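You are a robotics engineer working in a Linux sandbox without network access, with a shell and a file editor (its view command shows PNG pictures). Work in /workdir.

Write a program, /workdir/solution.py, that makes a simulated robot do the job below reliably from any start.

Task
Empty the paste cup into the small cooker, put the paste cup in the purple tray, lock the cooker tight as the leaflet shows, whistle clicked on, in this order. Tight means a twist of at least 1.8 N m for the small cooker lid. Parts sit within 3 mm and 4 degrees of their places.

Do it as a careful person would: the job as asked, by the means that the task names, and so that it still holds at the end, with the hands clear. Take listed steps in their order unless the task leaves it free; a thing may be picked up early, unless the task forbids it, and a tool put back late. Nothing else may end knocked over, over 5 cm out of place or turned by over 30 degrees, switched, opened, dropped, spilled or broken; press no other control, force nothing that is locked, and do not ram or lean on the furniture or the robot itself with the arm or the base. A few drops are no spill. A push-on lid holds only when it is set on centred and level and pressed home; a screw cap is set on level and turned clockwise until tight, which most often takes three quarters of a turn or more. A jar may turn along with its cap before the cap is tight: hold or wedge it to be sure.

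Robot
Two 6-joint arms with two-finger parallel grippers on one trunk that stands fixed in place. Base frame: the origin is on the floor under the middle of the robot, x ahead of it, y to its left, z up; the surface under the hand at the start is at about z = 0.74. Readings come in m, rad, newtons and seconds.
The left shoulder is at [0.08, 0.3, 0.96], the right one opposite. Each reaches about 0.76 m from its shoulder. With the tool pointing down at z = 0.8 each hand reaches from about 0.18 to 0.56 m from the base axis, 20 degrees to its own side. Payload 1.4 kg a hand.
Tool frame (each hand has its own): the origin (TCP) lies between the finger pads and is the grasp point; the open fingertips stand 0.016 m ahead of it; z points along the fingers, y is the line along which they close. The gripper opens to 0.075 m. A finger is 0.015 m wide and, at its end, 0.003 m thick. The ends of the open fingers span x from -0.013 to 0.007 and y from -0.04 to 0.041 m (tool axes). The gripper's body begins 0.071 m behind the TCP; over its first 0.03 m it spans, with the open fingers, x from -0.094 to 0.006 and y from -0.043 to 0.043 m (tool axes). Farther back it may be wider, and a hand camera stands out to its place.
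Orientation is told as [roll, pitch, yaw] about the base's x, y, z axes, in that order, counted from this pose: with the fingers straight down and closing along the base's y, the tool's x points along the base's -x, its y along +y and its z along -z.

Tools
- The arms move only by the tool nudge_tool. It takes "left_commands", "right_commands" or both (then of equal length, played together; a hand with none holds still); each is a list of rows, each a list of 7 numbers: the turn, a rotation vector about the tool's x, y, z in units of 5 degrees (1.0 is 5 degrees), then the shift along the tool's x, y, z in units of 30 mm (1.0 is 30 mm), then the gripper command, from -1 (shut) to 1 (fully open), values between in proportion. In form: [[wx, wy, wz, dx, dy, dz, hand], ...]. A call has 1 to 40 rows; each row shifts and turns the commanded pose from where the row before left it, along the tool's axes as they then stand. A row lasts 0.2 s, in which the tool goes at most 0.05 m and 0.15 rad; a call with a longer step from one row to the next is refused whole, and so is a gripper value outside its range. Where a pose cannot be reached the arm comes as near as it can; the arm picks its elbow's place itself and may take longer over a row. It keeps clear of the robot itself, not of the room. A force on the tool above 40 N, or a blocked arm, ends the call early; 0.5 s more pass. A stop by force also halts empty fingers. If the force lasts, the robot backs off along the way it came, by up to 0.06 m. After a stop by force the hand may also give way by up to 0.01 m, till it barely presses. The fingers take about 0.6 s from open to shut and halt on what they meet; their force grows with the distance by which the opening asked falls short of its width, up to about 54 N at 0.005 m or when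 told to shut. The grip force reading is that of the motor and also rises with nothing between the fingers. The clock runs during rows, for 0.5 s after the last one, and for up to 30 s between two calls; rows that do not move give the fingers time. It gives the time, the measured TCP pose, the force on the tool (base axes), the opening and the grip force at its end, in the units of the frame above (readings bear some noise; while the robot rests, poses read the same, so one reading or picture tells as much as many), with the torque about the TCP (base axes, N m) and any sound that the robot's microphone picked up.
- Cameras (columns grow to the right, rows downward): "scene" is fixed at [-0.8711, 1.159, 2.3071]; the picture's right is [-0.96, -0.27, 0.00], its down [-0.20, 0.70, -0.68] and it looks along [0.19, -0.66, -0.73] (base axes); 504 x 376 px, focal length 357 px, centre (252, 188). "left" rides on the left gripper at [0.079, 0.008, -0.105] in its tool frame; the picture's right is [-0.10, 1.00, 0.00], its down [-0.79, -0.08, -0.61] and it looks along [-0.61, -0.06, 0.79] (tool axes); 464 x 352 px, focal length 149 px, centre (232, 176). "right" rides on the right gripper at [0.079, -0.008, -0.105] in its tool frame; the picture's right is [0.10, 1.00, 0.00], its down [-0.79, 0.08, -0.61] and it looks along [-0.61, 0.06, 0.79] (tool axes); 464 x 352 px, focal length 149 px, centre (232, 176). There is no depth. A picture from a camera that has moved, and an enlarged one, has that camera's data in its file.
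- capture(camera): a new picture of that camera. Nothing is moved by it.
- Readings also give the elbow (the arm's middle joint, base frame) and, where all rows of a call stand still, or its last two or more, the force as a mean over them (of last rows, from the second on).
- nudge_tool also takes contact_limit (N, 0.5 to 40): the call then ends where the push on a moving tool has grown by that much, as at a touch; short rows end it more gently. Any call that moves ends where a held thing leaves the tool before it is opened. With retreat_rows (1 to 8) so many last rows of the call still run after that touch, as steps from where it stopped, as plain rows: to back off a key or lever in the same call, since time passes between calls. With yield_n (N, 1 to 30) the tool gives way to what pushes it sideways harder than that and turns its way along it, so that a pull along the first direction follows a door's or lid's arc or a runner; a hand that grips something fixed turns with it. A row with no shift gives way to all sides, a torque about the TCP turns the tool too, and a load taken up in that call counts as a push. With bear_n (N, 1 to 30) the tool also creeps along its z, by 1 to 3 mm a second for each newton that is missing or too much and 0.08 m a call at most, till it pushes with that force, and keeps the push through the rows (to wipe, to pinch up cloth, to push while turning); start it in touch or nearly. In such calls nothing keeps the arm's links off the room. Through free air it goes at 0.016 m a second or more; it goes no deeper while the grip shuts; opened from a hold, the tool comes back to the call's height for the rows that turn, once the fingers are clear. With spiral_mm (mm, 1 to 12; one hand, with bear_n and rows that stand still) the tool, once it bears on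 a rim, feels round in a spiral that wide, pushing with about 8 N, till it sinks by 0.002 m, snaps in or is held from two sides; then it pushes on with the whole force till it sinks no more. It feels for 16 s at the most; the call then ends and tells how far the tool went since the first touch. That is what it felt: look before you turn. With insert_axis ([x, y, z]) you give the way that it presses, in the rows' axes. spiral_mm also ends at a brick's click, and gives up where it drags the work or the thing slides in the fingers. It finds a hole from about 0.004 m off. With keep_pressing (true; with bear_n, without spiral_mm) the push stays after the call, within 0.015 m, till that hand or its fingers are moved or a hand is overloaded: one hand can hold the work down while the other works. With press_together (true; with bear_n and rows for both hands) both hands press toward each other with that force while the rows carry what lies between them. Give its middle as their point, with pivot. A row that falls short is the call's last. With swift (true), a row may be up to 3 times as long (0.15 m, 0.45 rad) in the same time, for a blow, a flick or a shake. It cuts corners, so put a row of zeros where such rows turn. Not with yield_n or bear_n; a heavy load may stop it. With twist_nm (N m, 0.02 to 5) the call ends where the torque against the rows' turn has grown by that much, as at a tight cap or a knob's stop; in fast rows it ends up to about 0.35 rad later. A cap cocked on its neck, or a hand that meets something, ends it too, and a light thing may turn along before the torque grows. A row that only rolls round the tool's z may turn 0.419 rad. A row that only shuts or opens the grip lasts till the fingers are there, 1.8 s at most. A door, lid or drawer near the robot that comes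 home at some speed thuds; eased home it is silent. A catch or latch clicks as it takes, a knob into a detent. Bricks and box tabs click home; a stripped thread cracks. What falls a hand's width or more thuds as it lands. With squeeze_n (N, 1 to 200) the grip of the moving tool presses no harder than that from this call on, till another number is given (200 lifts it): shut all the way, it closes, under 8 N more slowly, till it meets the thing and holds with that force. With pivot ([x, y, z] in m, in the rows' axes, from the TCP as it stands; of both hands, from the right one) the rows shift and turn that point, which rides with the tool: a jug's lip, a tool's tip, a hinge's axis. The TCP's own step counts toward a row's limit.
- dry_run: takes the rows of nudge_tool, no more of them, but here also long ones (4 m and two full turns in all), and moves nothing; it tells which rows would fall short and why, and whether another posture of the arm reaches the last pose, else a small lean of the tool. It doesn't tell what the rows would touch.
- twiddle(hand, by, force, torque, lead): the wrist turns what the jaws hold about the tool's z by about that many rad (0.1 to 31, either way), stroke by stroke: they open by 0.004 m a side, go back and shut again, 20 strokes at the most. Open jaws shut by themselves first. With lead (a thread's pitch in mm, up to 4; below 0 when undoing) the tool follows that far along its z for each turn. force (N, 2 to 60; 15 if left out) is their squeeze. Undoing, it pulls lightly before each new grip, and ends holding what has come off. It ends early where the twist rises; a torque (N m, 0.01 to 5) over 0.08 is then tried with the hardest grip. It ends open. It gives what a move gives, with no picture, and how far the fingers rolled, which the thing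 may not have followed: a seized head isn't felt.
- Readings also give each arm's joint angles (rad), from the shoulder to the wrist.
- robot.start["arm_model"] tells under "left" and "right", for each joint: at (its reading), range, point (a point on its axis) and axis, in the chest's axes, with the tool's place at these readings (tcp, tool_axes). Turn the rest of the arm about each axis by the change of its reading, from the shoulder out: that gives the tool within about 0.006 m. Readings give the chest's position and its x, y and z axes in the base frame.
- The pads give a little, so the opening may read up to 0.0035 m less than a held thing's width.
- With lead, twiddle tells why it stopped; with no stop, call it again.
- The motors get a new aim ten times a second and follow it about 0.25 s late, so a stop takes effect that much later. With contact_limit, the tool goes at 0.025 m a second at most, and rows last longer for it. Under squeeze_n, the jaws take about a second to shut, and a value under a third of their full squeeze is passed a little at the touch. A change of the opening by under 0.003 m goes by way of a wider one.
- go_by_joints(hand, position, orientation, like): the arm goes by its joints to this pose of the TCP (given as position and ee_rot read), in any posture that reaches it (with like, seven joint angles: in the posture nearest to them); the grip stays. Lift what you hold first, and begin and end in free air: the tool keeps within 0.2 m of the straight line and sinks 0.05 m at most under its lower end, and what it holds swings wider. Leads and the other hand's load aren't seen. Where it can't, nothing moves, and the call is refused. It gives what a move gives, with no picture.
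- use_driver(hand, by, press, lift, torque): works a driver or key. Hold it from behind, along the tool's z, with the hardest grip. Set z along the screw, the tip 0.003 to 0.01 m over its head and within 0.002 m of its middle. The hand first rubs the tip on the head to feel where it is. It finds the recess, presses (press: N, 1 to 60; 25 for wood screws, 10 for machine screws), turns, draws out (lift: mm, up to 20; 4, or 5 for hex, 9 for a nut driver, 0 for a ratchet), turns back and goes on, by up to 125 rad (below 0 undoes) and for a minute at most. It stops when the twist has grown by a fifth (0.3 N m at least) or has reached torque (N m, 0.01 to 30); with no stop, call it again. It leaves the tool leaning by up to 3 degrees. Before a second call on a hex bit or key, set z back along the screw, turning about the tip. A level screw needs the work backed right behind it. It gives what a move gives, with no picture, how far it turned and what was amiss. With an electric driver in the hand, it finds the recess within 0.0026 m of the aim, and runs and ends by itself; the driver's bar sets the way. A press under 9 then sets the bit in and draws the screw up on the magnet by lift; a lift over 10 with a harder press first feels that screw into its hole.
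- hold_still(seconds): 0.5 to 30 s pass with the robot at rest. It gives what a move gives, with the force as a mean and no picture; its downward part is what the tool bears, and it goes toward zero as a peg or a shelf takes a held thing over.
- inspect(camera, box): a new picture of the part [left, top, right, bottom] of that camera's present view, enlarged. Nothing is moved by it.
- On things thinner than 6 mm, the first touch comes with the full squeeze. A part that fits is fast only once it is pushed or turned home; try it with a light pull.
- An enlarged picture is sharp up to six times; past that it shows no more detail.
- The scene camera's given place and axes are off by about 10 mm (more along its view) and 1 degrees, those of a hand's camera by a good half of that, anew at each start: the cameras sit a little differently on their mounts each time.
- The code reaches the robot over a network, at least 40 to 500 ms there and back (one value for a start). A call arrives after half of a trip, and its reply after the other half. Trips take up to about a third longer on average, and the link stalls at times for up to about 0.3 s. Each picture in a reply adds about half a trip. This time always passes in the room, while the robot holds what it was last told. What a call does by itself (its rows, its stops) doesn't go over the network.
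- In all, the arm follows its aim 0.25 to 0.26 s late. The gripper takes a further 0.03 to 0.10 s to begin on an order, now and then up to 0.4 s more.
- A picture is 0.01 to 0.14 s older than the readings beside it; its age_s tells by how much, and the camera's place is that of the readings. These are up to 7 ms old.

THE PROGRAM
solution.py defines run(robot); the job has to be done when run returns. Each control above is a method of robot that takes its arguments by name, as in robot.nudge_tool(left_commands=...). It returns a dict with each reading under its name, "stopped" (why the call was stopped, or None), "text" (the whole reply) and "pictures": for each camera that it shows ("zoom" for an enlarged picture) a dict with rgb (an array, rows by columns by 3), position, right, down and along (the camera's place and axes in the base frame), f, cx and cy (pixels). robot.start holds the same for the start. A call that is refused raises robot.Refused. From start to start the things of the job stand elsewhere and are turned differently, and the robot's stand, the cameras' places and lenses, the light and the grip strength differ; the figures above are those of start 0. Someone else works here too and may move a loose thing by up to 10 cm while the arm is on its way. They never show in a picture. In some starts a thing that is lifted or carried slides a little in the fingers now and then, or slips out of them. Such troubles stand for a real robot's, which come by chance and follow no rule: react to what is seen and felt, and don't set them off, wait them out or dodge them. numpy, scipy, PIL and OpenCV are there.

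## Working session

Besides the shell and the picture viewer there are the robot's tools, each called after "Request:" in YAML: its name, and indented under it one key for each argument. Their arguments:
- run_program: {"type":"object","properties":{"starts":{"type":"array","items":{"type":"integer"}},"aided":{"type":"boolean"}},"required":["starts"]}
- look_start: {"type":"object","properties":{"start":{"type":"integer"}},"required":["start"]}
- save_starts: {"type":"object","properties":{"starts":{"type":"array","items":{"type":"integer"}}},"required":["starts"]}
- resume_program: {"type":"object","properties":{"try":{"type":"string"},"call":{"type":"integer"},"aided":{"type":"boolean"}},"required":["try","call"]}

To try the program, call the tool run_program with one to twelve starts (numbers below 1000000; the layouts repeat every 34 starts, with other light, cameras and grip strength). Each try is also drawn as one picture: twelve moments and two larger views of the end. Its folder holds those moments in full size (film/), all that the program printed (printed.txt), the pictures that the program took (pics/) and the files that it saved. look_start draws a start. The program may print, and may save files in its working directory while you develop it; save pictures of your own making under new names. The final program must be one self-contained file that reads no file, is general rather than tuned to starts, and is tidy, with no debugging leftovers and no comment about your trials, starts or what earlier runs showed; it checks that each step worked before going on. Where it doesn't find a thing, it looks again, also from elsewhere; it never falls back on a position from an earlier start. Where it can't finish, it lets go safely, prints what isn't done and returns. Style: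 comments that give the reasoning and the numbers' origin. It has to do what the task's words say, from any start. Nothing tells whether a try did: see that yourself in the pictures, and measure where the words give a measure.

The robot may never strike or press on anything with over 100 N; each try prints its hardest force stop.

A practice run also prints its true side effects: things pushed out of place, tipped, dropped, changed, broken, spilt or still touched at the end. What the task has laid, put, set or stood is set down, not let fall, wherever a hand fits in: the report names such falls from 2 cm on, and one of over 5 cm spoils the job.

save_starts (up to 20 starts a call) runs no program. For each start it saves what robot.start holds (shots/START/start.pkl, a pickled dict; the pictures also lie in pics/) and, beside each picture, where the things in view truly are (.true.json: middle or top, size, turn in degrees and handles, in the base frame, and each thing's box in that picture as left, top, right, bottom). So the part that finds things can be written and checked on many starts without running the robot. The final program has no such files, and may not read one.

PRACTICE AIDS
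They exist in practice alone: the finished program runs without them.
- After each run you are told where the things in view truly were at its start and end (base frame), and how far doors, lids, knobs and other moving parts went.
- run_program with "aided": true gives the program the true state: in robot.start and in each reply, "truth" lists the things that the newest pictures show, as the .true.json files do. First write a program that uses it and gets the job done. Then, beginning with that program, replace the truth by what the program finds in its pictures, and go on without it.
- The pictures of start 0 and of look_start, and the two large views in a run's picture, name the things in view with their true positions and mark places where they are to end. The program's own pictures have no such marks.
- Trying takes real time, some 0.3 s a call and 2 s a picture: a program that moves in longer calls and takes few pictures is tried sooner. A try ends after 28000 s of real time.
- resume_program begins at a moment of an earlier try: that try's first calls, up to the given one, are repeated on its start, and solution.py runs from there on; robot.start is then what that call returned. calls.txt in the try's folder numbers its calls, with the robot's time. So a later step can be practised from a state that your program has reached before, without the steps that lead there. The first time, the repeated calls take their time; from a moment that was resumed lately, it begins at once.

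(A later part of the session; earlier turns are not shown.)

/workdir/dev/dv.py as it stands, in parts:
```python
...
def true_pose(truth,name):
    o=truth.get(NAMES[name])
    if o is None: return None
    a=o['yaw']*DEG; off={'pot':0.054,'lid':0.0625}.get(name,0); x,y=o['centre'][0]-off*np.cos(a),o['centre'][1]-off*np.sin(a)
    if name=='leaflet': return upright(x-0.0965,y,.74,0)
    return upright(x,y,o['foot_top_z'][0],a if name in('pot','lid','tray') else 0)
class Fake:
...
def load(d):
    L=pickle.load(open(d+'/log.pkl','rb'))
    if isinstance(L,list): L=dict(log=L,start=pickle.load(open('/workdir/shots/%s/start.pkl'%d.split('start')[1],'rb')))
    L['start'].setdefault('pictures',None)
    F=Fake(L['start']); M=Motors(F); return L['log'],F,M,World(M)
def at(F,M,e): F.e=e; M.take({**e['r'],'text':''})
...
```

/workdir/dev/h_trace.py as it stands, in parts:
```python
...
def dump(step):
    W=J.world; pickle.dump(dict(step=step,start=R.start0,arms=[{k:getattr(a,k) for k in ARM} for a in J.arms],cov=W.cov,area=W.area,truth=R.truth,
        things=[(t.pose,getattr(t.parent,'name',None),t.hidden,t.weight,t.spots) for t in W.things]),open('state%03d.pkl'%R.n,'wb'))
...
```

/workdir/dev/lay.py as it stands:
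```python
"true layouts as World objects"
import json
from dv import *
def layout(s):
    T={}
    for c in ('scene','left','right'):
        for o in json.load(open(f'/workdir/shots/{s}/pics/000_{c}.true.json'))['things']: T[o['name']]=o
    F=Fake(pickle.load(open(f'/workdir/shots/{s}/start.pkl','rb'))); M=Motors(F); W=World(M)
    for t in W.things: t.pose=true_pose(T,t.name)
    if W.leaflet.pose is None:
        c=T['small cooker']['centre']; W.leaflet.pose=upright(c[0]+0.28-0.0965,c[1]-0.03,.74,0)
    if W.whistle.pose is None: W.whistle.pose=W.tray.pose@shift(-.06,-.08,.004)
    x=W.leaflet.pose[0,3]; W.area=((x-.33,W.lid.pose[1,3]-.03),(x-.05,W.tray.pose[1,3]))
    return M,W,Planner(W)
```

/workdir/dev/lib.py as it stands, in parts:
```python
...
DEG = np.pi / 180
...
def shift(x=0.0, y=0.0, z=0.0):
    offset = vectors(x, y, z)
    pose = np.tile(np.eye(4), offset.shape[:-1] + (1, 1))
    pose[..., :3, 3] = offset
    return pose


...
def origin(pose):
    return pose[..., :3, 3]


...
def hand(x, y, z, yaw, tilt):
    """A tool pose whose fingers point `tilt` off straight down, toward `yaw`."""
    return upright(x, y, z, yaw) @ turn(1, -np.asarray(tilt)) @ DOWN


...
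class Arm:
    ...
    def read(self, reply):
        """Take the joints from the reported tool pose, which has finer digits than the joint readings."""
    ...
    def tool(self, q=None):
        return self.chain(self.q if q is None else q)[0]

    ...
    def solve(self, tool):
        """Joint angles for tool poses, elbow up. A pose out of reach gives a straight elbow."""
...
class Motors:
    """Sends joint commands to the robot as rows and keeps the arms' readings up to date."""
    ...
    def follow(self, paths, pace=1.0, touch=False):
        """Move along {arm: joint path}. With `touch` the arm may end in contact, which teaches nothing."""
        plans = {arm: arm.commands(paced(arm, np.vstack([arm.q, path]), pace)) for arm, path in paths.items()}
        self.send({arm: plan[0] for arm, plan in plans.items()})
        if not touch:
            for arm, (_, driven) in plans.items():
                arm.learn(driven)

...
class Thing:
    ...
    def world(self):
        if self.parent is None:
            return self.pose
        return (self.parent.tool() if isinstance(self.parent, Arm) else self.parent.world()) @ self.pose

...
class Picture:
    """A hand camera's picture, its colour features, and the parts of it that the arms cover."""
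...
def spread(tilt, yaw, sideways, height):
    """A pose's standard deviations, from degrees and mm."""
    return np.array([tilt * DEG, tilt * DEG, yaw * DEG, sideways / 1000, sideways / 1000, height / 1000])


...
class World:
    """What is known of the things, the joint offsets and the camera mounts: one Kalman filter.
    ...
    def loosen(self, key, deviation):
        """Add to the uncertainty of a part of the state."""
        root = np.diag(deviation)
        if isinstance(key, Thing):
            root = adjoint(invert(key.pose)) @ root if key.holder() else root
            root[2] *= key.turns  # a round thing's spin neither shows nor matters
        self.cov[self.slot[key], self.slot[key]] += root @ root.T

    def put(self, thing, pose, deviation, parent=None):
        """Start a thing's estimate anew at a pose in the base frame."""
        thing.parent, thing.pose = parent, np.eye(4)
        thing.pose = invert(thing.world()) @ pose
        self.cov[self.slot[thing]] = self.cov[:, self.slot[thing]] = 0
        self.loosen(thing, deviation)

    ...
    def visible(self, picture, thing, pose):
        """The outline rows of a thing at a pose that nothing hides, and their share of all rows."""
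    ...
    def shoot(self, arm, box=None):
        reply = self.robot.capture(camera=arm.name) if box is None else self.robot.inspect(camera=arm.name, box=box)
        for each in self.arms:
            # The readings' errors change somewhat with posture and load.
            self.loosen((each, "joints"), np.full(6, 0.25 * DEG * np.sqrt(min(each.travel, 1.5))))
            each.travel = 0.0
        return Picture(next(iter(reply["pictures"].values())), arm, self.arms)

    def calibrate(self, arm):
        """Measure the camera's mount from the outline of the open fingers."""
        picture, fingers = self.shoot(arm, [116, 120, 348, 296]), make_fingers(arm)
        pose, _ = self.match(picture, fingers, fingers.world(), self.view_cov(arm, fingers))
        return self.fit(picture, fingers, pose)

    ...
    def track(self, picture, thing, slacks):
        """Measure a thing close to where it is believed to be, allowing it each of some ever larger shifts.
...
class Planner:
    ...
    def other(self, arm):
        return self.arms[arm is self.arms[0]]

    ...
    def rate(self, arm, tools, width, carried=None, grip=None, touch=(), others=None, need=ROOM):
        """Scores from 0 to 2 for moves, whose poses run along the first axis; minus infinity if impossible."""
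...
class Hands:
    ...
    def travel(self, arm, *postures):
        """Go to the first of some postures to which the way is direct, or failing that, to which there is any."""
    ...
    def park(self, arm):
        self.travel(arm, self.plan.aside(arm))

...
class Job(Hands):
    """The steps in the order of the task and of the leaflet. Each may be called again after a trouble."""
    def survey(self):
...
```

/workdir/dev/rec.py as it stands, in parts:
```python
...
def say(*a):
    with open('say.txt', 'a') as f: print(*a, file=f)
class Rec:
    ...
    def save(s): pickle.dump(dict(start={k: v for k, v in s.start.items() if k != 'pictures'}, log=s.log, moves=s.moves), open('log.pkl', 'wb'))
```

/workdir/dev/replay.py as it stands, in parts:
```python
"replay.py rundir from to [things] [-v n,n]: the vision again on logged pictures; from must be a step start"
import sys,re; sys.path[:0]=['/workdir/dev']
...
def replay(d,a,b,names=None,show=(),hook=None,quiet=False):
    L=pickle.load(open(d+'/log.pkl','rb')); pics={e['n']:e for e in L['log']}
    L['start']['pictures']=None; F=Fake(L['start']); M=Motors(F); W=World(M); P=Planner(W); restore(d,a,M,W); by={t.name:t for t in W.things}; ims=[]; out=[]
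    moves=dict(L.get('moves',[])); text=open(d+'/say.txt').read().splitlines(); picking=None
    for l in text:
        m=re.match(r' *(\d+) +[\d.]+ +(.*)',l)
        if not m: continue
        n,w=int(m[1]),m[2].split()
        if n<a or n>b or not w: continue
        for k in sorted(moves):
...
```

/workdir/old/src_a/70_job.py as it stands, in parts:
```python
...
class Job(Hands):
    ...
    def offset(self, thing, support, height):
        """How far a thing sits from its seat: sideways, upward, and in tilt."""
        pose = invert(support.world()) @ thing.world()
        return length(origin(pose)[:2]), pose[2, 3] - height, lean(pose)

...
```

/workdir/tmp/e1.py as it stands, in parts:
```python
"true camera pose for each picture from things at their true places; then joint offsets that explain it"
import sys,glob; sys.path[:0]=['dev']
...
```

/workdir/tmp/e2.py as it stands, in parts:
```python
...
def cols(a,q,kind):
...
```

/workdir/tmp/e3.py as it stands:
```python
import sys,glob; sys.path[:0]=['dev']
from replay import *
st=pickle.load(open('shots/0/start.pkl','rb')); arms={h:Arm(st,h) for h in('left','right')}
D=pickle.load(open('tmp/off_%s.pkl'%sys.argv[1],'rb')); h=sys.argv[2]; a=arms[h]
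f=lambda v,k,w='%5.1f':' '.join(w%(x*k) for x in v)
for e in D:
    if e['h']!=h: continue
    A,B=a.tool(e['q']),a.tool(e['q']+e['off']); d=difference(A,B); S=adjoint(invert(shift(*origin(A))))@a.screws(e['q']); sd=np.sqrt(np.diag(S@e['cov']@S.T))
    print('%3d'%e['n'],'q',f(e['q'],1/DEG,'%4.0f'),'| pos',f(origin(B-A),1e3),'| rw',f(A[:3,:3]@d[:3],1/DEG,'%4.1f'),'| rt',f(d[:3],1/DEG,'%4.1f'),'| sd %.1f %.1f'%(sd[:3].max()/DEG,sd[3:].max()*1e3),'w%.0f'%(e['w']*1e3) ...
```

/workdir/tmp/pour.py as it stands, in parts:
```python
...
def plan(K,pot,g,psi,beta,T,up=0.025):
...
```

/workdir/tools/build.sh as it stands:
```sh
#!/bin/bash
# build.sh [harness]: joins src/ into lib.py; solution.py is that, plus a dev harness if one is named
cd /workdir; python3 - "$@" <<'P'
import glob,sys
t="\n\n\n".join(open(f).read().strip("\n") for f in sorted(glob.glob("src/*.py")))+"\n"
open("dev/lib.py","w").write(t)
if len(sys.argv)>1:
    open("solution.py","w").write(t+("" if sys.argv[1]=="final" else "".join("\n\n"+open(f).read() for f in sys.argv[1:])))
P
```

```bash
cd /workdir && cat > dev/h_kin.py <<'E'
def run(robot):
    R=Rec(robot); J=Job(R); W=J.world; rng=np.random.default_rng(3)
    try:
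        J.survey()
        for arm in J.arms:
            J.park(J.plan.other(arm)); n=0
            for k in range(400):
                if n>=32: break
                t=[W.pot,W.lid,W.tray,W.gasket][k%4]; c=origin(t.world())+[*rng.normal(size=2)*.04,0]
                b=np.arctan2(*(c-arm.base)[1::-1]); tool=hand(*c,b+rng.uniform(-75,75)*DEG,rng.uniform(-5,50)*DEG)@shift(*-(origin(arm.mount)+np.array([-.14,0,1])*rng.uniform(.27,.42)))
                if not np.isfinite(J.plan.rate(arm,tool[None,None],.075,need=.04)[0]): continue
                try: J.travel(arm,arm.solve(tool))
                except Trouble as e: say('trouble',e); continue
                W.shoot(arm); n+=1
                if n%8==0:
                    q=arm.q.copy()
                    for s in (1,-1):
                        J.motors.follow({arm:np.array([q+s*2.5*DEG,q])},.4); W.shoot(arm)
        for arm in J.arms: J.park(arm)
    finally: R.save()
E
tools/build.sh dev/rec.py dev/h_kin.py
```

```text
(no output)
```

Request:
run_program:
  starts: [5,6,3,0]
  aided: true

```text
start 5: the program ran to its end; ended at 282 s after 169 calls; force stops 0; side effects: none; picture: runs/028_start5/film.png
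truly, at the start (base frame, m): paste cup middle [0.458, -0.315, 0.776], turned -94.0 degrees; small cooker middle [0.464, -0.131, 0.794], turned 179.0 degrees; kanji tray top [0.533, 0.192, 0.744], turned -173.0 degrees; gasket middle [0.54, 0.138, 0.757], turned -173.0 degrees; small cooker lid middle [0.482, -0.557, 0.765], turned 127.0 degrees; red-topped whistle middle [0.582, 0.284, 0.759], turned 7.0 degrees; purple tray middle [0.533, 0.192, 0.747], turned -173.0 degrees; leaflet middle [0.788, -0.211, 0.873], turned -88.0 degrees
truly, at the end (base frame, m): paste cup middle [0.458, -0.315, 0.776], turned -94.0 degrees; small cooker middle [0.464, -0.131, 0.794], turned 179.0 degrees; kanji tray top [0.533, 0.192, 0.744], turned -173.0 degrees; gasket middle [0.54, 0.138, 0.757], turned -173.0 degrees; small cooker lid middle [0.482, -0.557, 0.765], turned 127.0 degrees; red-topped whistle middle [0.582, 0.284, 0.759], turned 7.0 degrees

start 6: the program ran to its end; ended at 309 s after 172 calls; force stops 0; side effects: none; picture: runs/028_start6/film.png
truly, at the start (base frame, m): paste cup middle [0.361, -0.23, 0.776], turned -79.0 degrees; small cooker middle [0.409, -0.057, 0.794], turned 150.0 degrees; kanji tray top [0.46, 0.363, 0.744], turned 99.0 degrees; gasket middle [0.405, 0.354, 0.757], turned 99.0 degrees; small cooker lid middle [0.456, -0.487, 0.765], turned -8.0 degrees; red-topped whistle middle [0.553, 0.317, 0.759], turned -81.0 degrees; purple tray middle [0.46, 0.363, 0.747], turned 99.0 degrees; leaflet middle [0.687, -0.085, 0.873], turned -90.0 degrees
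truly, at the end (base frame, m): paste cup middle [0.361, -0.23, 0.776], turned -79.0 degrees; small cooker middle [0.409, -0.057, 0.794], turned 150.0 degrees; kanji tray top [0.46, 0.363, 0.744], turned 99.0 degrees; gasket middle [0.405, 0.354, 0.757], turned 99.0 degrees; small cooker lid middle [0.456, -0.487, 0.765], turned -8.0 degrees; purple tray middle [0.46, 0.363, 0.747], turned 99.0 degrees

start 3: the program ran to its end; ended at 301 s after 168 calls; force stops 0; side effects: none; picture: runs/028_start3/film.png
truly, at the start (base frame, m): paste cup middle [0.408, -0.316, 0.776], turned -90.0 degrees; small cooker middle [0.45, -0.155, 0.794], turned 152.0 degrees; kanji tray top [0.503, 0.22, 0.744], turned -176.0 degrees; gasket middle [0.507, 0.165, 0.757], turned -176.0 degrees; small cooker lid middle [0.434, -0.514, 0.765], turned -26.0 degrees; red-topped whistle middle [0.557, 0.308, 0.759], turned 4.0 degrees; purple tray middle [0.503, 0.22, 0.747], turned -176.0 degrees; leaflet middle [0.737, -0.185, 0.873], turned -90.0 degrees
truly, at the end (base frame, m): paste cup middle [0.408, -0.316, 0.776], turned -90.0 degrees; small cooker middle [0.45, -0.155, 0.794], turned 152.0 degrees; kanji tray top [0.503, 0.22, 0.744], turned -176.0 degrees; gasket middle [0.507, 0.165, 0.757], turned -176.0 degrees; small cooker lid middle [0.434, -0.514, 0.765], turned -26.0 degrees; red-topped whistle middle [0.557, 0.308, 0.759], turned 4.0 degrees

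start 0: the program ran to its end; ended at 299 s after 167 calls; force stops 0; side effects: none; picture: runs/028_start0/film.png
truly, at the start (base frame, m): paste cup middle [0.437, -0.315, 0.776], turned -90.0 degrees; small cooker middle [0.509, -0.157, 0.794], turned 150.0 degrees; kanji tray top [0.491, 0.119, 0.744], turned -93.0 degrees; gasket middle [0.546, 0.115, 0.757], turned -93.0 degrees; small cooker lid middle [0.468, -0.527, 0.765], turned -145.0 degrees; red-topped whistle middle [0.41, 0.184, 0.759], turned 87.0 degrees; purple tray middle [0.491, 0.119, 0.747], turned -93.0 degrees; leaflet middle [0.787, -0.185, 0.873], turned -90.0 degrees
truly, at the end (base frame, m): paste cup middle [0.437, -0.315, 0.776], turned -90.0 degrees; small cooker middle [0.509, -0.157, 0.794], turned 150.0 degrees; kanji tray top [0.491, 0.119, 0.744], turned -93.0 degrees; gasket middle [0.546, 0.115, 0.757], turned -93.0 degrees; small cooker lid middle [0.468, -0.527, 0.765], turned -145.0 degrees; red-topped whistle middle [0.41, 0.184, 0.759], turned 87.0 degrees
```

```bash
cd /workdir && cat > tmp/e1b.py <<'E'
"true camera pose for each picture from things at their true places"
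import sys,glob; sys.path[:0]=['dev']
from replay import *
for d in sys.argv[1:]:
    d='runs/'+d; L=pickle.load(open(d+'/log.pkl','rb')); L['start']['pictures']=None; F=Fake(L['start']); M=Motors(F); W=World(M); out=[]
    for e in L['log'][:2]: at(F,M,e); W.calibrate(M.arms[e['h']=='right'])
    truth=L['log'][-1]['truth']; moves=dict(L['moves'])
    for k,e in enumerate(L['log'][2:]):
        at(F,M,e); arm=M.arms[e['h']=='right']; W.cov[:]=0; W.loosen((arm,'joints'),np.full(6,(2.5 if k<2 else 1.2)*DEG))
        for t in W.things[:6]: W.put(t,true_pose(truth,t.name),spread(.1,.4,.4,.3) if t is not W.tray else spread(.1,.4,1,1))
        pic=Picture(e['cam'],arm,M.arms); seen=[]
        for rep in range(2):
            if rep:
                W.cov[:]=0; W.loosen((arm,'joints'),np.full(6,1.2*DEG))
                for t in W.things[:6]: W.put(t,true_pose(truth,t.name),spread(.1,.4,.4,.3) if t is not W.tray else spread(.1,.4,1,1))
            seen=[t.name for t in sorted(W.things[:6],key=lambda t:-t.size*W.visible(pic,t,t.world())[1]) if W.visible(pic,t,t.world())[1]>.35 and W.track(pic,t,[np.zeros(6)])]
        if len(seen)>=2 or set(seen)&{'pot','lid'}:
            out.append(dict(n=e['n'],h=e['h'],q=arm.q-arm.offset,off=arm.offset.copy(),cov=W.cov[W.slot[arm,'joints'],W.slot[arm,'joints']].copy(),w=arm.width,seen=seen,mount=arm.mount))
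    pickle.dump(out,open('tmp/off_%s.pkl'%d[5:],'wb'))
E
mkdir -p tmp/oldoff; mv tmp/off_02[16]* tmp/oldoff/; export OMP_NUM_THREADS=1 OPENBLAS_NUM_THREADS=1; time (python3 tmp/e1b.py 028_start5 028_start6 & python3 tmp/e1b.py 028_start3 028_start0; wait); python3 tmp/e2.py; python3 tmp/e3.py 028_start5 right
```

```text
028_start0   l 40  22.7 177.5 159.5  86.6  21.4  14.1  11.2  22.5   6.6   6.3  11.3  17.1  14.8  19.1   6.4   5.8   4.7
028_start0   r 41  16.6  24.7  17.2  21.9  13.9  13.8  12.1   8.2  16.9   8.4  15.9  16.6  14.9   7.3   7.2  11.1   4.9
028_start3   l 41  30.5 250.4 197.3  72.5  28.9  30.0  27.9  31.1  14.3  11.6  21.9  21.9  21.1  27.2  12.7  15.1   6.7
028_start3   r 41  96.9 191.3 189.5 157.8  89.1  65.6  64.6  97.8  16.2  15.6  36.0  60.5  71.0  79.1  15.3  10.6   5.3
028_start5   l 41  10.2  23.9   9.8  35.3   7.8   7.8   6.3  11.1   8.5   7.6   5.7   6.2   8.2   9.2   7.5   5.8   4.5
028_start5   r 41  70.4 323.8 279.8 342.4  60.6  59.3  49.7  74.2  38.0  19.1  67.1  56.5  46.9  59.7  22.0  29.3   8.8
028_start6   l 42  27.2 128.2 119.4  35.8  25.6  23.2  23.2  28.3  13.7  13.6  17.1  19.5  20.4  24.1  13.2  10.0   6.9
028_start6   r 42 186.6 646.2 614.2 495.8 184.0 160.9 155.4 199.1  27.8  16.4 149.9 156.7 133.0 177.9  16.9  23.2   8.0
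['j', 'tr', 'tr+ts', 'wr+bs', 'j+tr', 'j+ts', 'j+tr+ts', 'j+br', 'j+bs', 'j+br+bs', 'j+gain', 'j+grav', 'j+len', 'j+wr', 'j+wr+bs', 'j+tr+ts+bs', 'j+tr+ts+br+bs+gain+grav+len']
  4 q    0  -96   73    3   -0    0 | pos  -2.0   0.4  -3.8 | rw  2.3  4.5 -4.6 | rt -0.6  4.5  5.1 | sd 0.1 0.7 w75 tlpgcw
 89 q   36  -54   59  -19  -33   66 | pos   2.8 -12.1  -7.4 | rw -0.2  2.1 -4.0 | rt  3.4  1.6  2.5 | sd 0.1 0.6 w75 lpc
 91 q  -54  -78   76  -30   21  -38 | pos   7.7  14.7 -16.5 | rw  8.0  0.7 -3.7 | rt -4.0  2.7  7.5 | sd 0.2 1.4 w75 lc
 93 q   54  -46   29  -17  -13   15 | pos   3.1 -15.9 -15.4 | rw -2.1  4.2 -3.4 | rt  1.3  4.8  3.0 | sd 0.2 0.9 w75 tgw
 95 q  -45  -56   68  -41   34  -53 | pos   2.2  13.8 -13.0 | rw  7.8  2.6 -3.6 | rt -3.7  0.9  8.1 | sd 0.1 0.7 w75 lpc
 97 q    1  -55   36    0   25  -59 | pos  -9.1  -4.2  -6.0 | rw  1.5  6.2 -4.7 | rt -3.0  1.8  7.2 | sd 0.1 0.8 w75 ptg
 99 q  -42  -62   58  -12   23  -61 | pos   1.9  12.4  -9.5 | rw  6.2  3.4 -4.3 | rt -4.4  1.1  7.0 | sd 0.1 0.7 w75 lptcgw
101 q   25  -50   44  -11   10  -38 | pos  -4.9 -11.7  -6.9 | rw -1.0  5.2 -4.8 | rt -2.4  3.4  5.7 | sd 0.2 0.6 w75 ptgw
103 q   23  -54   41   -7   -5   10 | pos  -1.6  -6.8  -8.3 | rw  0.4  5.1 -4.2 | rt  0.1  5.1  4.3 | sd 0.1 0.6 w75 tpgcw
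105 q   23  -55   42   -8   -5   10 | pos  -0.9  -6.3  -8.7 | rw  0.5  5.3 -4.1 | rt -0.0  5.2  4.3 | sd 0.1 0.6 w75 tpgcw
107 q   23  -54   40   -7   -5   10 | pos   0.2  -9.9  -7.1 | rw  0.2  4.9 -4.5 | rt  0.5  4.8  4.6 | sd 0.1 0.6 w75 tpgcw
109 q  -31  -60   65  -37  -11   12 | pos   5.9   2.4 -14.3 | rw  7.3  1.0 -3.9 | rt -1.5  6.1  5.4 | sd 0.4 1.6 w75 l
111 q  -23  -71   62  -23  -15   21 | pos   7.9   9.5 -11.3 | rw  3.9  3.1 -3.1 | rt  1.5  5.0  2.6 | sd 0.4 2.2 w75 l
113 q  -23  -95  110  -63  -21   15 | pos  10.8   5.7 -14.2 | rw  5.3  1.9 -2.4 | rt  0.4  5.3  3.0 | sd 0.4 1.7 w75 l
115 q   13  -75   92  -50   16  -31 | pos  -5.0  -7.4  -9.6 | rw  1.1  6.3 -4.2 | rt -2.0  3.8  6.4 | sd 0.1 0.7 w75 ptg
117 q   36  -65   76  -55   22  -27 | pos  -0.5 -14.4 -16.1 | rw -2.4  6.8 -3.0 | rt -1.7  4.7  5.9 | sd 0.2 0.9 w75 tgw
119 q   45  -79   85  -16  -31   71 | pos   3.6 -13.4  -7.1 | rw -0.9  2.1 -4.3 | rt  3.9  1.4  2.7 | sd 0.1 0.5 w75 lptgc
121 q  -18  -81   94  -49  -20   23 | pos   2.1   9.0 -12.2 | rw  4.2  1.3 -3.1 | rt  0.5  4.1  3.5 | sd 0.4 1.8 w75 l
123 q   34  -59   52  -29   21  -34 | pos  -2.2 -13.8 -12.7 | rw -2.3  6.2 -3.6 | rt -1.9  4.3  5.9 | sd 0.2 1.0 w75 tgw
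125 q   34  -58   51  -28   21  -34 | pos  -4.0 -10.7 -13.5 | rw -2.4  6.7 -3.2 | rt -2.5  4.5  5.8 | sd 0.2 1.0 w75 tgw
127 q   33  -59   52  -28   21  -34 | pos  -0.7 -14.4 -10.9 | rw -2.4  6.4 -3.5 | rt -2.1  4.5  5.9 | sd 0.2 1.0 w75 tgw
129 q   33  -60   65  -30  -23   39 | pos  -0.5  -8.1 -10.5 | rw  0.1  3.4 -3.7 | rt  2.4  3.5  2.7 | sd 0.1 0.4 w75 ptlcg
131 q   33  -52   56  -39   35  -49 | pos  -1.1 -16.2 -13.6 | rw -3.0  7.0 -3.1 | rt -2.7  3.3  7.0 | sd 0.2 0.8 w75 tgw
133 q   25  -96  114  -51   -4    2 | pos  -3.6  -7.1 -10.2 | rw  0.5  4.9 -3.6 | rt -0.0  4.5  4.1 | sd 0.1 0.5 w75 ptcgw
135 q   13  -65   62   -5   13  -67 | pos  -6.1  -6.5  -2.0 | rw -0.9  5.2 -4.7 | rt -3.7  1.9  5.7 | sd 0.2 0.6 w75 ptgcw
137 q   20  -90  101  -49   -9    7 | pos  -1.4  -6.2 -11.8 | rw  1.6  4.6 -3.6 | rt  0.4  4.5  4.1 | sd 0.1 0.5 w75 ptgcw
139 q   28  -92  120  -75  -23   17 | pos   2.2  -8.1 -15.1 | rw  1.6  4.1 -2.8 | rt  1.1  4.2  2.9 | sd 0.1 0.5 w75 ptcgw
141 q   40  -78   87  -53    9  -15 | pos  -0.5 -14.8 -15.4 | rw -2.0  6.0 -3.4 | rt -0.7  5.1  5.0 | sd 0.2 1.3 w75 tgw
143 q   14  -80   85  -39   15  -28 | pos  -5.7  -4.6 -11.4 | rw  1.0  6.5 -3.9 | rt -2.1  4.1  6.0 | sd 0.1 0.7 w75 ptgw
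145 q   14  -80   85  -39   15  -28 | pos  -5.8  -4.0 -11.4 | rw  1.1  6.5 -3.7 | rt -2.3  4.1  6.0 | sd 0.1 0.7 w75 ptgw
147 q   14  -79   85  -39   15  -27 | pos  -5.2  -7.8  -9.5 | rw  0.9  6.1 -4.2 | rt -1.7  4.0  6.1 | sd 0.1 0.7 w75 ptgw
149 q   19  -80   90  -51   32  -39 | pos  -4.0  -9.5 -14.4 | rw -0.2  7.2 -3.2 | rt -2.0  3.2  6.9 | sd 0.2 0.7 w75 tpgw
151 q   -6  -76   95  -43   44  -64 | pos  -3.6  -1.2  -6.0 | rw  2.7  7.2 -2.7 | rt -3.2  0.8  7.5 | sd 0.1 0.6 w75 ptwc
153 q  -20  -71   64  -14   -8   17 | pos   3.4   9.9  -6.0 | rw  4.0  2.6 -4.4 | rt  0.3  4.6  4.5 | sd 0.2 1.2 w75 lc
155 q  -31 -101  118  -63    4   -9 | pos   4.1  11.7 -15.8 | rw  6.4  1.6 -3.3 | rt -1.5  4.1  5.9 | sd 0.2 1.0 w75 lc
157 q   11  -52   34    2   20  -61 | pos  -8.6  -7.9  -6.5 | rw  0.0  6.0 -5.0 | rt -3.1  2.0  6.8 | sd 0.1 0.7 w75 ptgw
159 q   41  -61   42   -1   -5   11 | pos   1.1 -12.6  -6.7 | rw -1.7  4.8 -4.7 | rt  0.8  5.1  4.6 | sd 0.1 0.8 w75 ptgc
161 q  -20  -64   58  -26  -16   21 | pos   6.1  13.0 -14.8 | rw  3.4  2.6 -3.1 | rt  1.3  4.3  2.7 | sd 0.4 1.9 w75 l
163 q   61  -85   95  -55  -24   19 | pos   3.3 -12.9 -18.6 | rw -1.8  4.2 -3.3 | rt  2.0  4.6  2.4 | sd 0.1 0.8 w75 tpgw
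165 q   61  -85   96  -56  -24   19 | pos   1.2 -12.5 -19.5 | rw -1.6  4.2 -2.6 | rt  1.4  4.5  2.0 | sd 0.1 0.8 w75 tpgw
167 q   61  -85   95  -56  -24   19 | pos   5.6 -15.8 -18.9 | rw -1.7  3.7 -3.0 | rt  2.0  4.2  2.1 | sd 0.2 0.9 w75 tpgw
real	4m49.907s
user	9m14.717s
sys	0m0.997s
```

```bash
cd /workdir && cat > tmp/e4.py <<'E'
import sys,glob; sys.path[:0]=['dev']
from replay import *
exec(open('tmp/e2.py').read().split('models=')[0].split('from replay import *')[1])
B=['j','br','bs']
models=[B,B+['back'],B+['back','tr','ts'],B+['back','gain'],B+['back','grav'],B+['back','len'],B+['back','tr','ts','gain'],B+['back','tr','ts','grav'],B+['back','tr','ts','gain','grav','len']]
for f in sorted(glob.glob('tmp/off_028*.pkl')):
    D=pickle.load(open(f,'rb'))
    for h in arms:
        E=[e for e in D if e['h']==h]; a=arms[h]; row=[]; w8=0
        for p,e in zip([E[0]]+E,E):
            d=e['q']-p['q']
            if abs(d).max()<2.5*DEG and p is not e: w8+=1; e['dir']=np.ones(6)*(-1 if w8%2 else 1)
            else: e['dir']=np.clip(d/(1*DEG),-1,1)
        for m in models:
            A=[];b=[]
            for e in E:
                C=e['cov']+np.eye(6)*(.1*DEG)**2; Lw=np.linalg.inv(np.linalg.cholesky(C))
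                A.append(Lw@np.hstack([np.diag(e['dir'])*.3*DEG if k=='back' else cols(a,e['q']+e['off']/2,k)*(3 if k in('br','bs') else 1) for k in m])); b.append(Lw@e['off'])
            w=np.ones(len(E))
            for it in range(4):
                AA=np.vstack([x*np.sqrt(u) for x,u in zip(A,w)]); bb=np.concatenate([x*np.sqrt(u) for x,u in zip(b,w)])
                th=np.linalg.solve(AA.T@AA+np.eye(AA.shape[1]),AA.T@bb); r=np.array([((y-x@th)**2).sum() for x,y in zip(A,b)]); w=1/(1+r/30)
            row.append(np.median(r))
            if m is models[1]: o='j %s br %s bs %s back %s'%tuple(np.round(x,2 if i==3 else 1) for i,x in enumerate((th[:6]*2.5,th[6:8]*4.5,th[8:11]*15,th[11:17]*.3)))
            if m is models[-1]: o+='\n      tr %s ts %s gain%% %s grav %s len %s'%tuple(np.round(x,1) for x in (th[17:20]*3,th[20:23]*5,th[23:29]*3,th[29:33]*.5,th[33:]*3))
        print(f[8:-4].ljust(12),h[0],'%2d'%len(E),' '.join('%5.1f'%x for x in row)); print('     ',o)
print([ '+'.join(m[3:]) for m in models])
E
python3 tmp/e4.py
```

```text
028_start0   l 40   6.3   3.9   3.5   3.6   3.6   3.9   3.2   3.2   3.6
      j [-0.2  0.4 -0.3  3.  -0.1  2.5] br [-0.1 -0.1] bs [ 9.3  1.2 -1.1] back [-0.19 -0.06 -0.05 -0.03 -0.05  0.01]
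      tr [0.  0.2 1.4] ts [-0.4  0.5 -3. ] gain% [-0.3  0.1  0.7  0.7  0.8 -0.3] grav [-0.2  0.  -0.1 -0.1] len [ 0.2 -2.2 -1.9  2. ]
028_start0   r 41   8.4   6.0   3.7   5.1   5.1   5.7   4.0   3.9   3.2
      j [-0.2  0.5  0.5 -0.2  0.1  0.9] br [-0.1 -0.7] bs [-1.3  0.4  0.9] back [-0.19 -0.08 -0.06  0.01 -0.04  0.02]
      tr [ 0.1 -0.3  0.4] ts [ 1.2  0.3 -0.5] gain% [-0.   0.3 -0.2  0.8 -0.1  0.1] grav [-0.   0.2 -0.2 -0. ] len [-0.5 -0.4  1.2  2. ]
028_start3   l 41  11.8   8.7   5.7   5.8   7.4   7.1   4.4   4.5   4.1
      j [ 0.5  1.7 -0.8  3.9 -2.2 -2.2] br [ 0.4 -1.3] bs [10.1  4.8 -3. ] back [-0.17 -0.1  -0.01 -0.08 -0.11  0.05]
      tr [-0.   0.7 -1.1] ts [ 0.8 -0.8 -2.2] gain% [0.4 1.1 2.3 2.1 1.4 0. ] grav [-0.3 -0.1 -0.1 -0.1] len [ 1.7 -5.8 -5.   1.1]
028_start3   r 41  15.5   9.4   4.9   6.0   7.0   9.4   4.4   4.2   3.1
      j [-0.2  0.3 -0.3 -2.7  0.8  1.6] br [-0.3 -0.3] bs [-13.7  -2.4   0.7] back [-0.16  0.03  0.   -0.09 -0.31  0.13]
      tr [-0.1  0.5  0.8] ts [2.4 1.2 0.5] gain% [-0.1 -0.5 -0.2  0.4  0.9 -0.1] grav [-0.2  0.  -0.1 -0.1] len [-0.3 -0.3  1.4  3.7]
028_start5   l 41   7.6   6.5   3.8   2.6   3.6   4.7   2.4   2.7   2.6
      j [ 0.   0.3 -0.1  0.3  0.2 -3.9] br [ 0.2 -0.1] bs [-0.6  2.6  1.4] back [-0.14 -0.04 -0.02 -0.04 -0.15  0.02]
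      tr [ 0.   0.4 -2. ] ts [ 0.6 -2.4 -0.8] gain% [ 0.3 -0.3  0.  -0.2  0.3  0.2] grav [-0.2 -0.1  0.  -0. ] len [ 1.1  1.  -0.2 -2.6]
028_start5   r 41  19.4  10.4   6.8   7.3   8.0  10.5   6.8   6.7   6.1
      j [-0.   1.4  0.6  4.   0.7  4.9] br [-0.1 -1.5] bs [16.1 -5.6 -1.7] back [-0.19 -0.09 -0.03  0.02 -0.27 -0.01]
      tr [0.1 0.6 2.6] ts [-1.2  2.7 -4.5] gain% [ 0.1 -0.4  0.8  0.9 -1.2 -0.1] grav [-0.3 -0.3 -0.   0.2] len [-1.3 -1.1 -1.3  3.1]
028_start6   l 42  13.8   8.9   6.2   7.4   8.2   7.2   5.3   5.7   4.9
      j [-0.1  0.3  0.2  2.5 -0.8 -1.7] br [-0.  -0.7] bs [ 8.8  5.2 -2.5] back [-0.2  -0.06 -0.03 -0.05 -0.16  0.03]
      tr [-0.2  0.  -0.7] ts [ 1.  -1.6 -0.1] gain% [-0.  -0.9  0.4  0.5 -0.4  0.2] grav [-0.3  0.3 -0.1 -0.1] len [ 0.5 -1.3 -1.2 -3.5]
028_start6   r 42  16.3  14.1   8.2   7.3   7.5  11.4   7.8   6.8   5.6
      j [ 0.1  0.6  0.3  5.4 -0.5  2.4] br [-0.1 -1. ] bs [20.4 -0.9 -5.5] back [-0.23 -0.11 -0.09 -0.05 -0.11  0.01]
      tr [-0.1  0.3  1.3] ts [ 1.5  1.2 -0.4] gain% [-0.1  1.3  0.9  1.   0.2 -0.1] grav [-0.   0.  -0.1 -0.1] len [ 2.  -4.  -3.4 -0.4]
['', 'back', 'back+tr+ts', 'back+gain', 'back+grav', 'back+len', 'back+tr+ts+gain', 'back+tr+ts+grav', 'back+tr+ts+gain+grav+len']
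```

```bash
cd /workdir && cp -r src old/src_c && cat tools/ed.py && cat dev/mock.py && cat tools/mock.sh
```

```text
s=path=None
def edit(p):
    global s,path
    import glob
    path=glob.glob('/workdir/src/%s*'%p)[0] if '/' not in p else p; s=open(path).read()
def sub(a,b,n=1):
    global s
    assert s.count(a)==n,(s.count(a),a); s=s.replace(a,b); open(path,'w').write(s)
def between(a,b,new):
    global s
    assert s.count(a)==1,(s.count(a),a)
    i=s.index(a); j=s.index(b,i) if b else len(s); s=s[:i]+new+s[j:]; open(path,'w').write(s)
"kinematic mock: python3 dev/mock.py [-v] [-d] starts"
import sys; sys.path[:0]=['/workdir/dev']
from lay import *
import traceback, io, contextlib
BLANK=np.zeros((352,464,3),np.uint8)
class Mock:
    class Refused(Exception): pass
    def __init__(s,n,disturb):
        s.M,s.W,s.P=layout(n%34); s.start=s.M.robot.start; s.t=0; s.n=0; s.pics=0; s.rng=np.random.default_rng(n); s.cpu=time.process_time(); s.notes=[]; s.T={t.name:t for t in s.W.things}
        for a in s.M.arms: a.cmd=a.tool(); a.frozen=False
        s.victim=s.T[s.rng.choice(['cup','pot','gasket','lid','whistle'])] if disturb else None; s.snapped=False; s.poured=False; s.worst={}
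    def support(s,t):
        W=s.W; p=t.world(); rel=lambda b: length((origin(p)-origin(b.world()))[:2])
        if t is W.gasket and rel(W.pot)<0.02: return W.pot,TABLE+POT_TOP
        if t is W.lid and rel(W.pot)<0.02: return W.pot,TABLE+LID_SEAT+0.009*(rel(W.pot)>0.0045)
        if t is W.whistle and rel(W.lid)<0.01: return W.lid,origin(W.lid.world())[2]+WHISTLE_SEAT+0.013*(rel(W.lid)>0.004)
        return None,W.floor(p)
    def disturb(s,a):
        v=s.victim
        if v is None or v.parent is not None or s.t<12 or length(origin(a.tool())-origin(v.world()))>0.2: return
        for _ in range(200):
            d=s.rng.uniform(-.1,.1,2); p=shift(*d)@v.pose@turn(2,s.rng.uniform(-.3,.3))
            if .04<length(d)<.1 and s.P.room_at(v,p[None])[0]>0.01 and s.W.floor(p)==s.W.floor(v.pose) and p[0,3]<s.W.area[1][0]+0.02:
                v.pose=p; s.notes.append('moved %s t%.0f'%(v.name,s.t)); break
        s.victim=None
    def nudge_tool(s,**kw):
        if s.n>260: raise TimeoutError
        W=s.W; text=''; rows={a:kw[a.name+'_commands'] for a in s.M.arms if a.name+'_commands' in kw}; n=len(next(iter(rows.values()))); assert 1<=n<=40
        for i in range(n):
            for a,r in rows.items():
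                r=np.array(r[i]); assert length(r[:3])*5*DEG<=.15 and length(r[3:6])*.03<=.05 and abs(r[6])<=1
                a.cmd=a.cmd@small_move(np.r_[r[:3]*5*DEG,r[3:6]*.03]); c=a.solve(a.cmd); held=W.held(a)
                if a.slack(c)<-.01*DEG: s.notes.append('limit %s call %d'%(a.name,s.n+1))
                a.load=np.r_[held.weight,place(held.pose,held.centre)[0]] if held else np.zeros(4)
                lead=c-a.sag(a.q)-a.q; q=np.where(abs(lead)>LAG*1.2,c-a.sag(a.q)-np.sign(lead)*LAG*s.rng.uniform(.8,1.2,6),a.q); old=a.q; a.q=q; a.frozen=False
                if held:
                    down=getattr(a,'down',None)
                    if down and origin(held.world())[2]<down[0]+.001:
                        ang=heading(a.cmd@invert(down[2])); b=shift(*origin(a.tool(down[1])@held.pose))
                        a.q=a.solve(b@turn(2,ang*(abs(ang)>3*DEG))@invert(b)@a.tool(down[1]))
                    else:
                        sup,z=s.support(held); a.down=None
                        if z>origin(held.world())[2] and origin(a.tool()-a.tool(old))[2]<0:
                            a.q=a.q+SHOULDER*(z-origin(held.world())[2])/a.jacobian(a.q,origin(held.pose))[2,1]; a.down=(z,a.q,a.cmd)
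                            if held is W.whistle and sup and z<origin(W.lid.world())[2]+.04 and not s.snapped: s.snapped=True; text+='heard: snap'
                    if held is W.cup and lean(held.world())>100*DEG: s.poured=True
                a.lastc=c
                if a.width<.001 and W.lid.parent is W.pot:
                    tip=place(invert(W.pot.world())@a.tool(),PUSH_POINT[None])[0]
                    was=place(invert(W.pot.world())@a.tool(old),PUSH_POINT[None])[0]
                    if was[0]>.1 and (was[2]<.095 and tip[1]>-.014 and was[1]<0 or .1<was[2]<.13 and tip[1]<.014 and was[1]>0): a.q=old; a.frozen=True; tip=was
                    if .1<tip[2]<.13 and tip[1]>0 and tip[0]>.1: W.lid.pose=upright(0,0,LID_SEAT,min(heading(W.lid.pose),max(0,np.arctan2(tip[1]-.014,tip[0])-.1*a.frozen)))
                o=(r[6]+1)/2*OPEN
                if held and o>s.P.holds[held].width+.003:
                    sup,z=s.support(held); p=held.world(); off=origin(p)[2]-z
                    if off>.003: s.notes.append('%s fell %.0f'%(held.name,off*1e3))
                    p=upright(*origin(p)[:2],z-.003*(held is W.gasket and sup is W.pot),heading(p)); held.parent=sup; held.pose=p if sup is None else invert(sup.world())@p
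                    if sup: s.notes.append('%s%.1f'%(held.name[0],length(held.pose[:2,3])*1e3)+('/%.1f'%(heading(held.pose)/DEG) if held.turns else ''))
                    else: s.notes.append(held.name[0].upper())
                    held=None; a.down=False
                if not held and o==0 and a.width>.002:
                    for t,h in s.P.holds.items():
                        if length(origin(t.world()@h.tools)-origin(a.tool())).min()<.011 and not t.holder(): t.pose=invert(a.tool())@t.world(); t.parent=a; held=t
                a.width=s.P.holds[held].width if held else o
                s.disturb(a)
                if i%2==0:
                    oth=s.P.other(a); tch=[t for t in W.things if t.name not in('tray','leaflet')]
                    near=[t for t in tch if length(origin(t.world())-origin(a.tool()))<t.size+.03]
                    room=s.P.clearance(a,a.q,a.width,held,None,touch=near,others=s.P.bulk(oth,oth.q))
                    if room<0 and not (a.width<.001 and oth.width<.001 and room>-.012): s.worst[s.n+1]=min(room,s.worst.get(s.n+1,0))
        s.t+=.2*n+.8; s.n+=1; r={'stopped':None,'text':text,'time_s':s.time()}
        for a in s.M.arms:
            T=a.tool(); k=a.name+'_'
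            r.update({k+'position':origin(T),k+'ee_rot':Rotation.from_matrix((T@DOWN)[:3,:3]).as_euler('xyz'),k+'width':a.width,k+'wrist_torque':[0,0,2.5*a.frozen],k+'contact_force':[0,0,0]})
        return r
    def time(s): return s.t+time.process_time()-s.cpu
    def capture(s,camera,box=None):
        s.n+=1; s.pics+=1; s.t+=.8; L=s.start['pictures'][camera]; k=1 if box is None else 464/(box[2]-box[0]); b=box or [0,0]
        return {'text':'','pictures':{camera:dict(rgb=BLANK,f=L['f']*k,cx=(L['cx']-b[0])*k,cy=(L['cy']-b[1])*k)}}
    inspect=capture
def adopt(W,pic,t):
    T=MOCK.T[t.name]; p=T.world()@shift(*MOCK.rng.normal(size=3)*[.0003,.0003,0])
    if not t.turns and t.pose is not None: p=p@turn(2,heading(invert(p)@t.world()))
    if t.pose is None: t.parent=None
    t.pose=np.eye(4); t.pose=invert(t.world())@p; return True
def track(W,pic,t,slack):
    T=MOCK.T[t.name].world(); rows,share=W.visible(pic,t,t.world())
    return share>.2 and len(rows)>=14 and length(origin(T)-origin(t.world()))<.004+3*slack[3] and adopt(W,pic,t)
def detect(W,pic,t):
    T=MOCK.T[t.name].world(); eye=origin(pic.arm.camera())
    if not t.edges: return adopt(W,pic,t)
    rows,share=W.visible(pic,t,T)
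    return length(origin(T)-eye)<1.6*(eye[2]-TABLE) and share>.55 and (not t.turns or (rows[:,0]>.095).sum()>14) and adopt(W,pic,t)
def squeeze(J,roles,poses):
    MOCK.W.lid.pose=upright(0,0,LID_SEAT,0); J.motors.follow({a:J.plan.line(a,t) for a,t in poses(0,0).items()},.15,touch=True); MOCK.t+=25; return 0.,2.5
Job.squeeze=squeeze; World.track=track; World.detect=detect; World.calibrate=lambda W,a:True
V='-v' in sys.argv
if V:
    G=dict(vars(lib)); src=open('/workdir/dev/h_trace.py').read().split('#CUT')[0]
    class RR: truth={}; fresh=[]; n=property(lambda s:MOCK.n); last=property(lambda s:{'time_s':MOCK.time()})
    G.update(say=print); exec(src,G); G['R']=RR(); G['PICS']=False
if __name__=='__main__':
  for n in [int(a) for a in sys.argv[1:] if a[0]!='-'] or range(34):
    MOCK=Mock(n,'-d' in sys.argv); out=io.StringIO()
    try:
        with contextlib.redirect_stdout(sys.stdout if V else out): lib.run(MOCK)
    except Exception: print(traceback.format_exc()[-900:])
    print(n,'t%.0f c%d p%d'%(MOCK.time(),MOCK.n,MOCK.pics),' '.join(dict.fromkeys(MOCK.notes)),dict(list({k:round(v*1e3) for k,v in MOCK.worst.items()}.items())[:5]) or '','|',out.getvalue().replace('\n',' ').replace('Trouble: ','').replace('All steps are done.','OK')[:420],flush=True)
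#!/bin/bash
# mock.sh [-d]: all layouts on two cores
cd /workdir; export OMP_NUM_THREADS=1 OPENBLAS_NUM_THREADS=1
python3 dev/mock.py $1 $(seq ${2:-0} 2 $((${2:-0}+33))) > tmp/mockA.txt 2>&1 & python3 dev/mock.py $1 $(seq $((${2:-0}+1)) 2 $((${2:-0}+33))) > tmp/mockB.txt 2>&1; wait; sort -n tmp/mockA.txt tmp/mockB.txt > tmp/mock.txt
```

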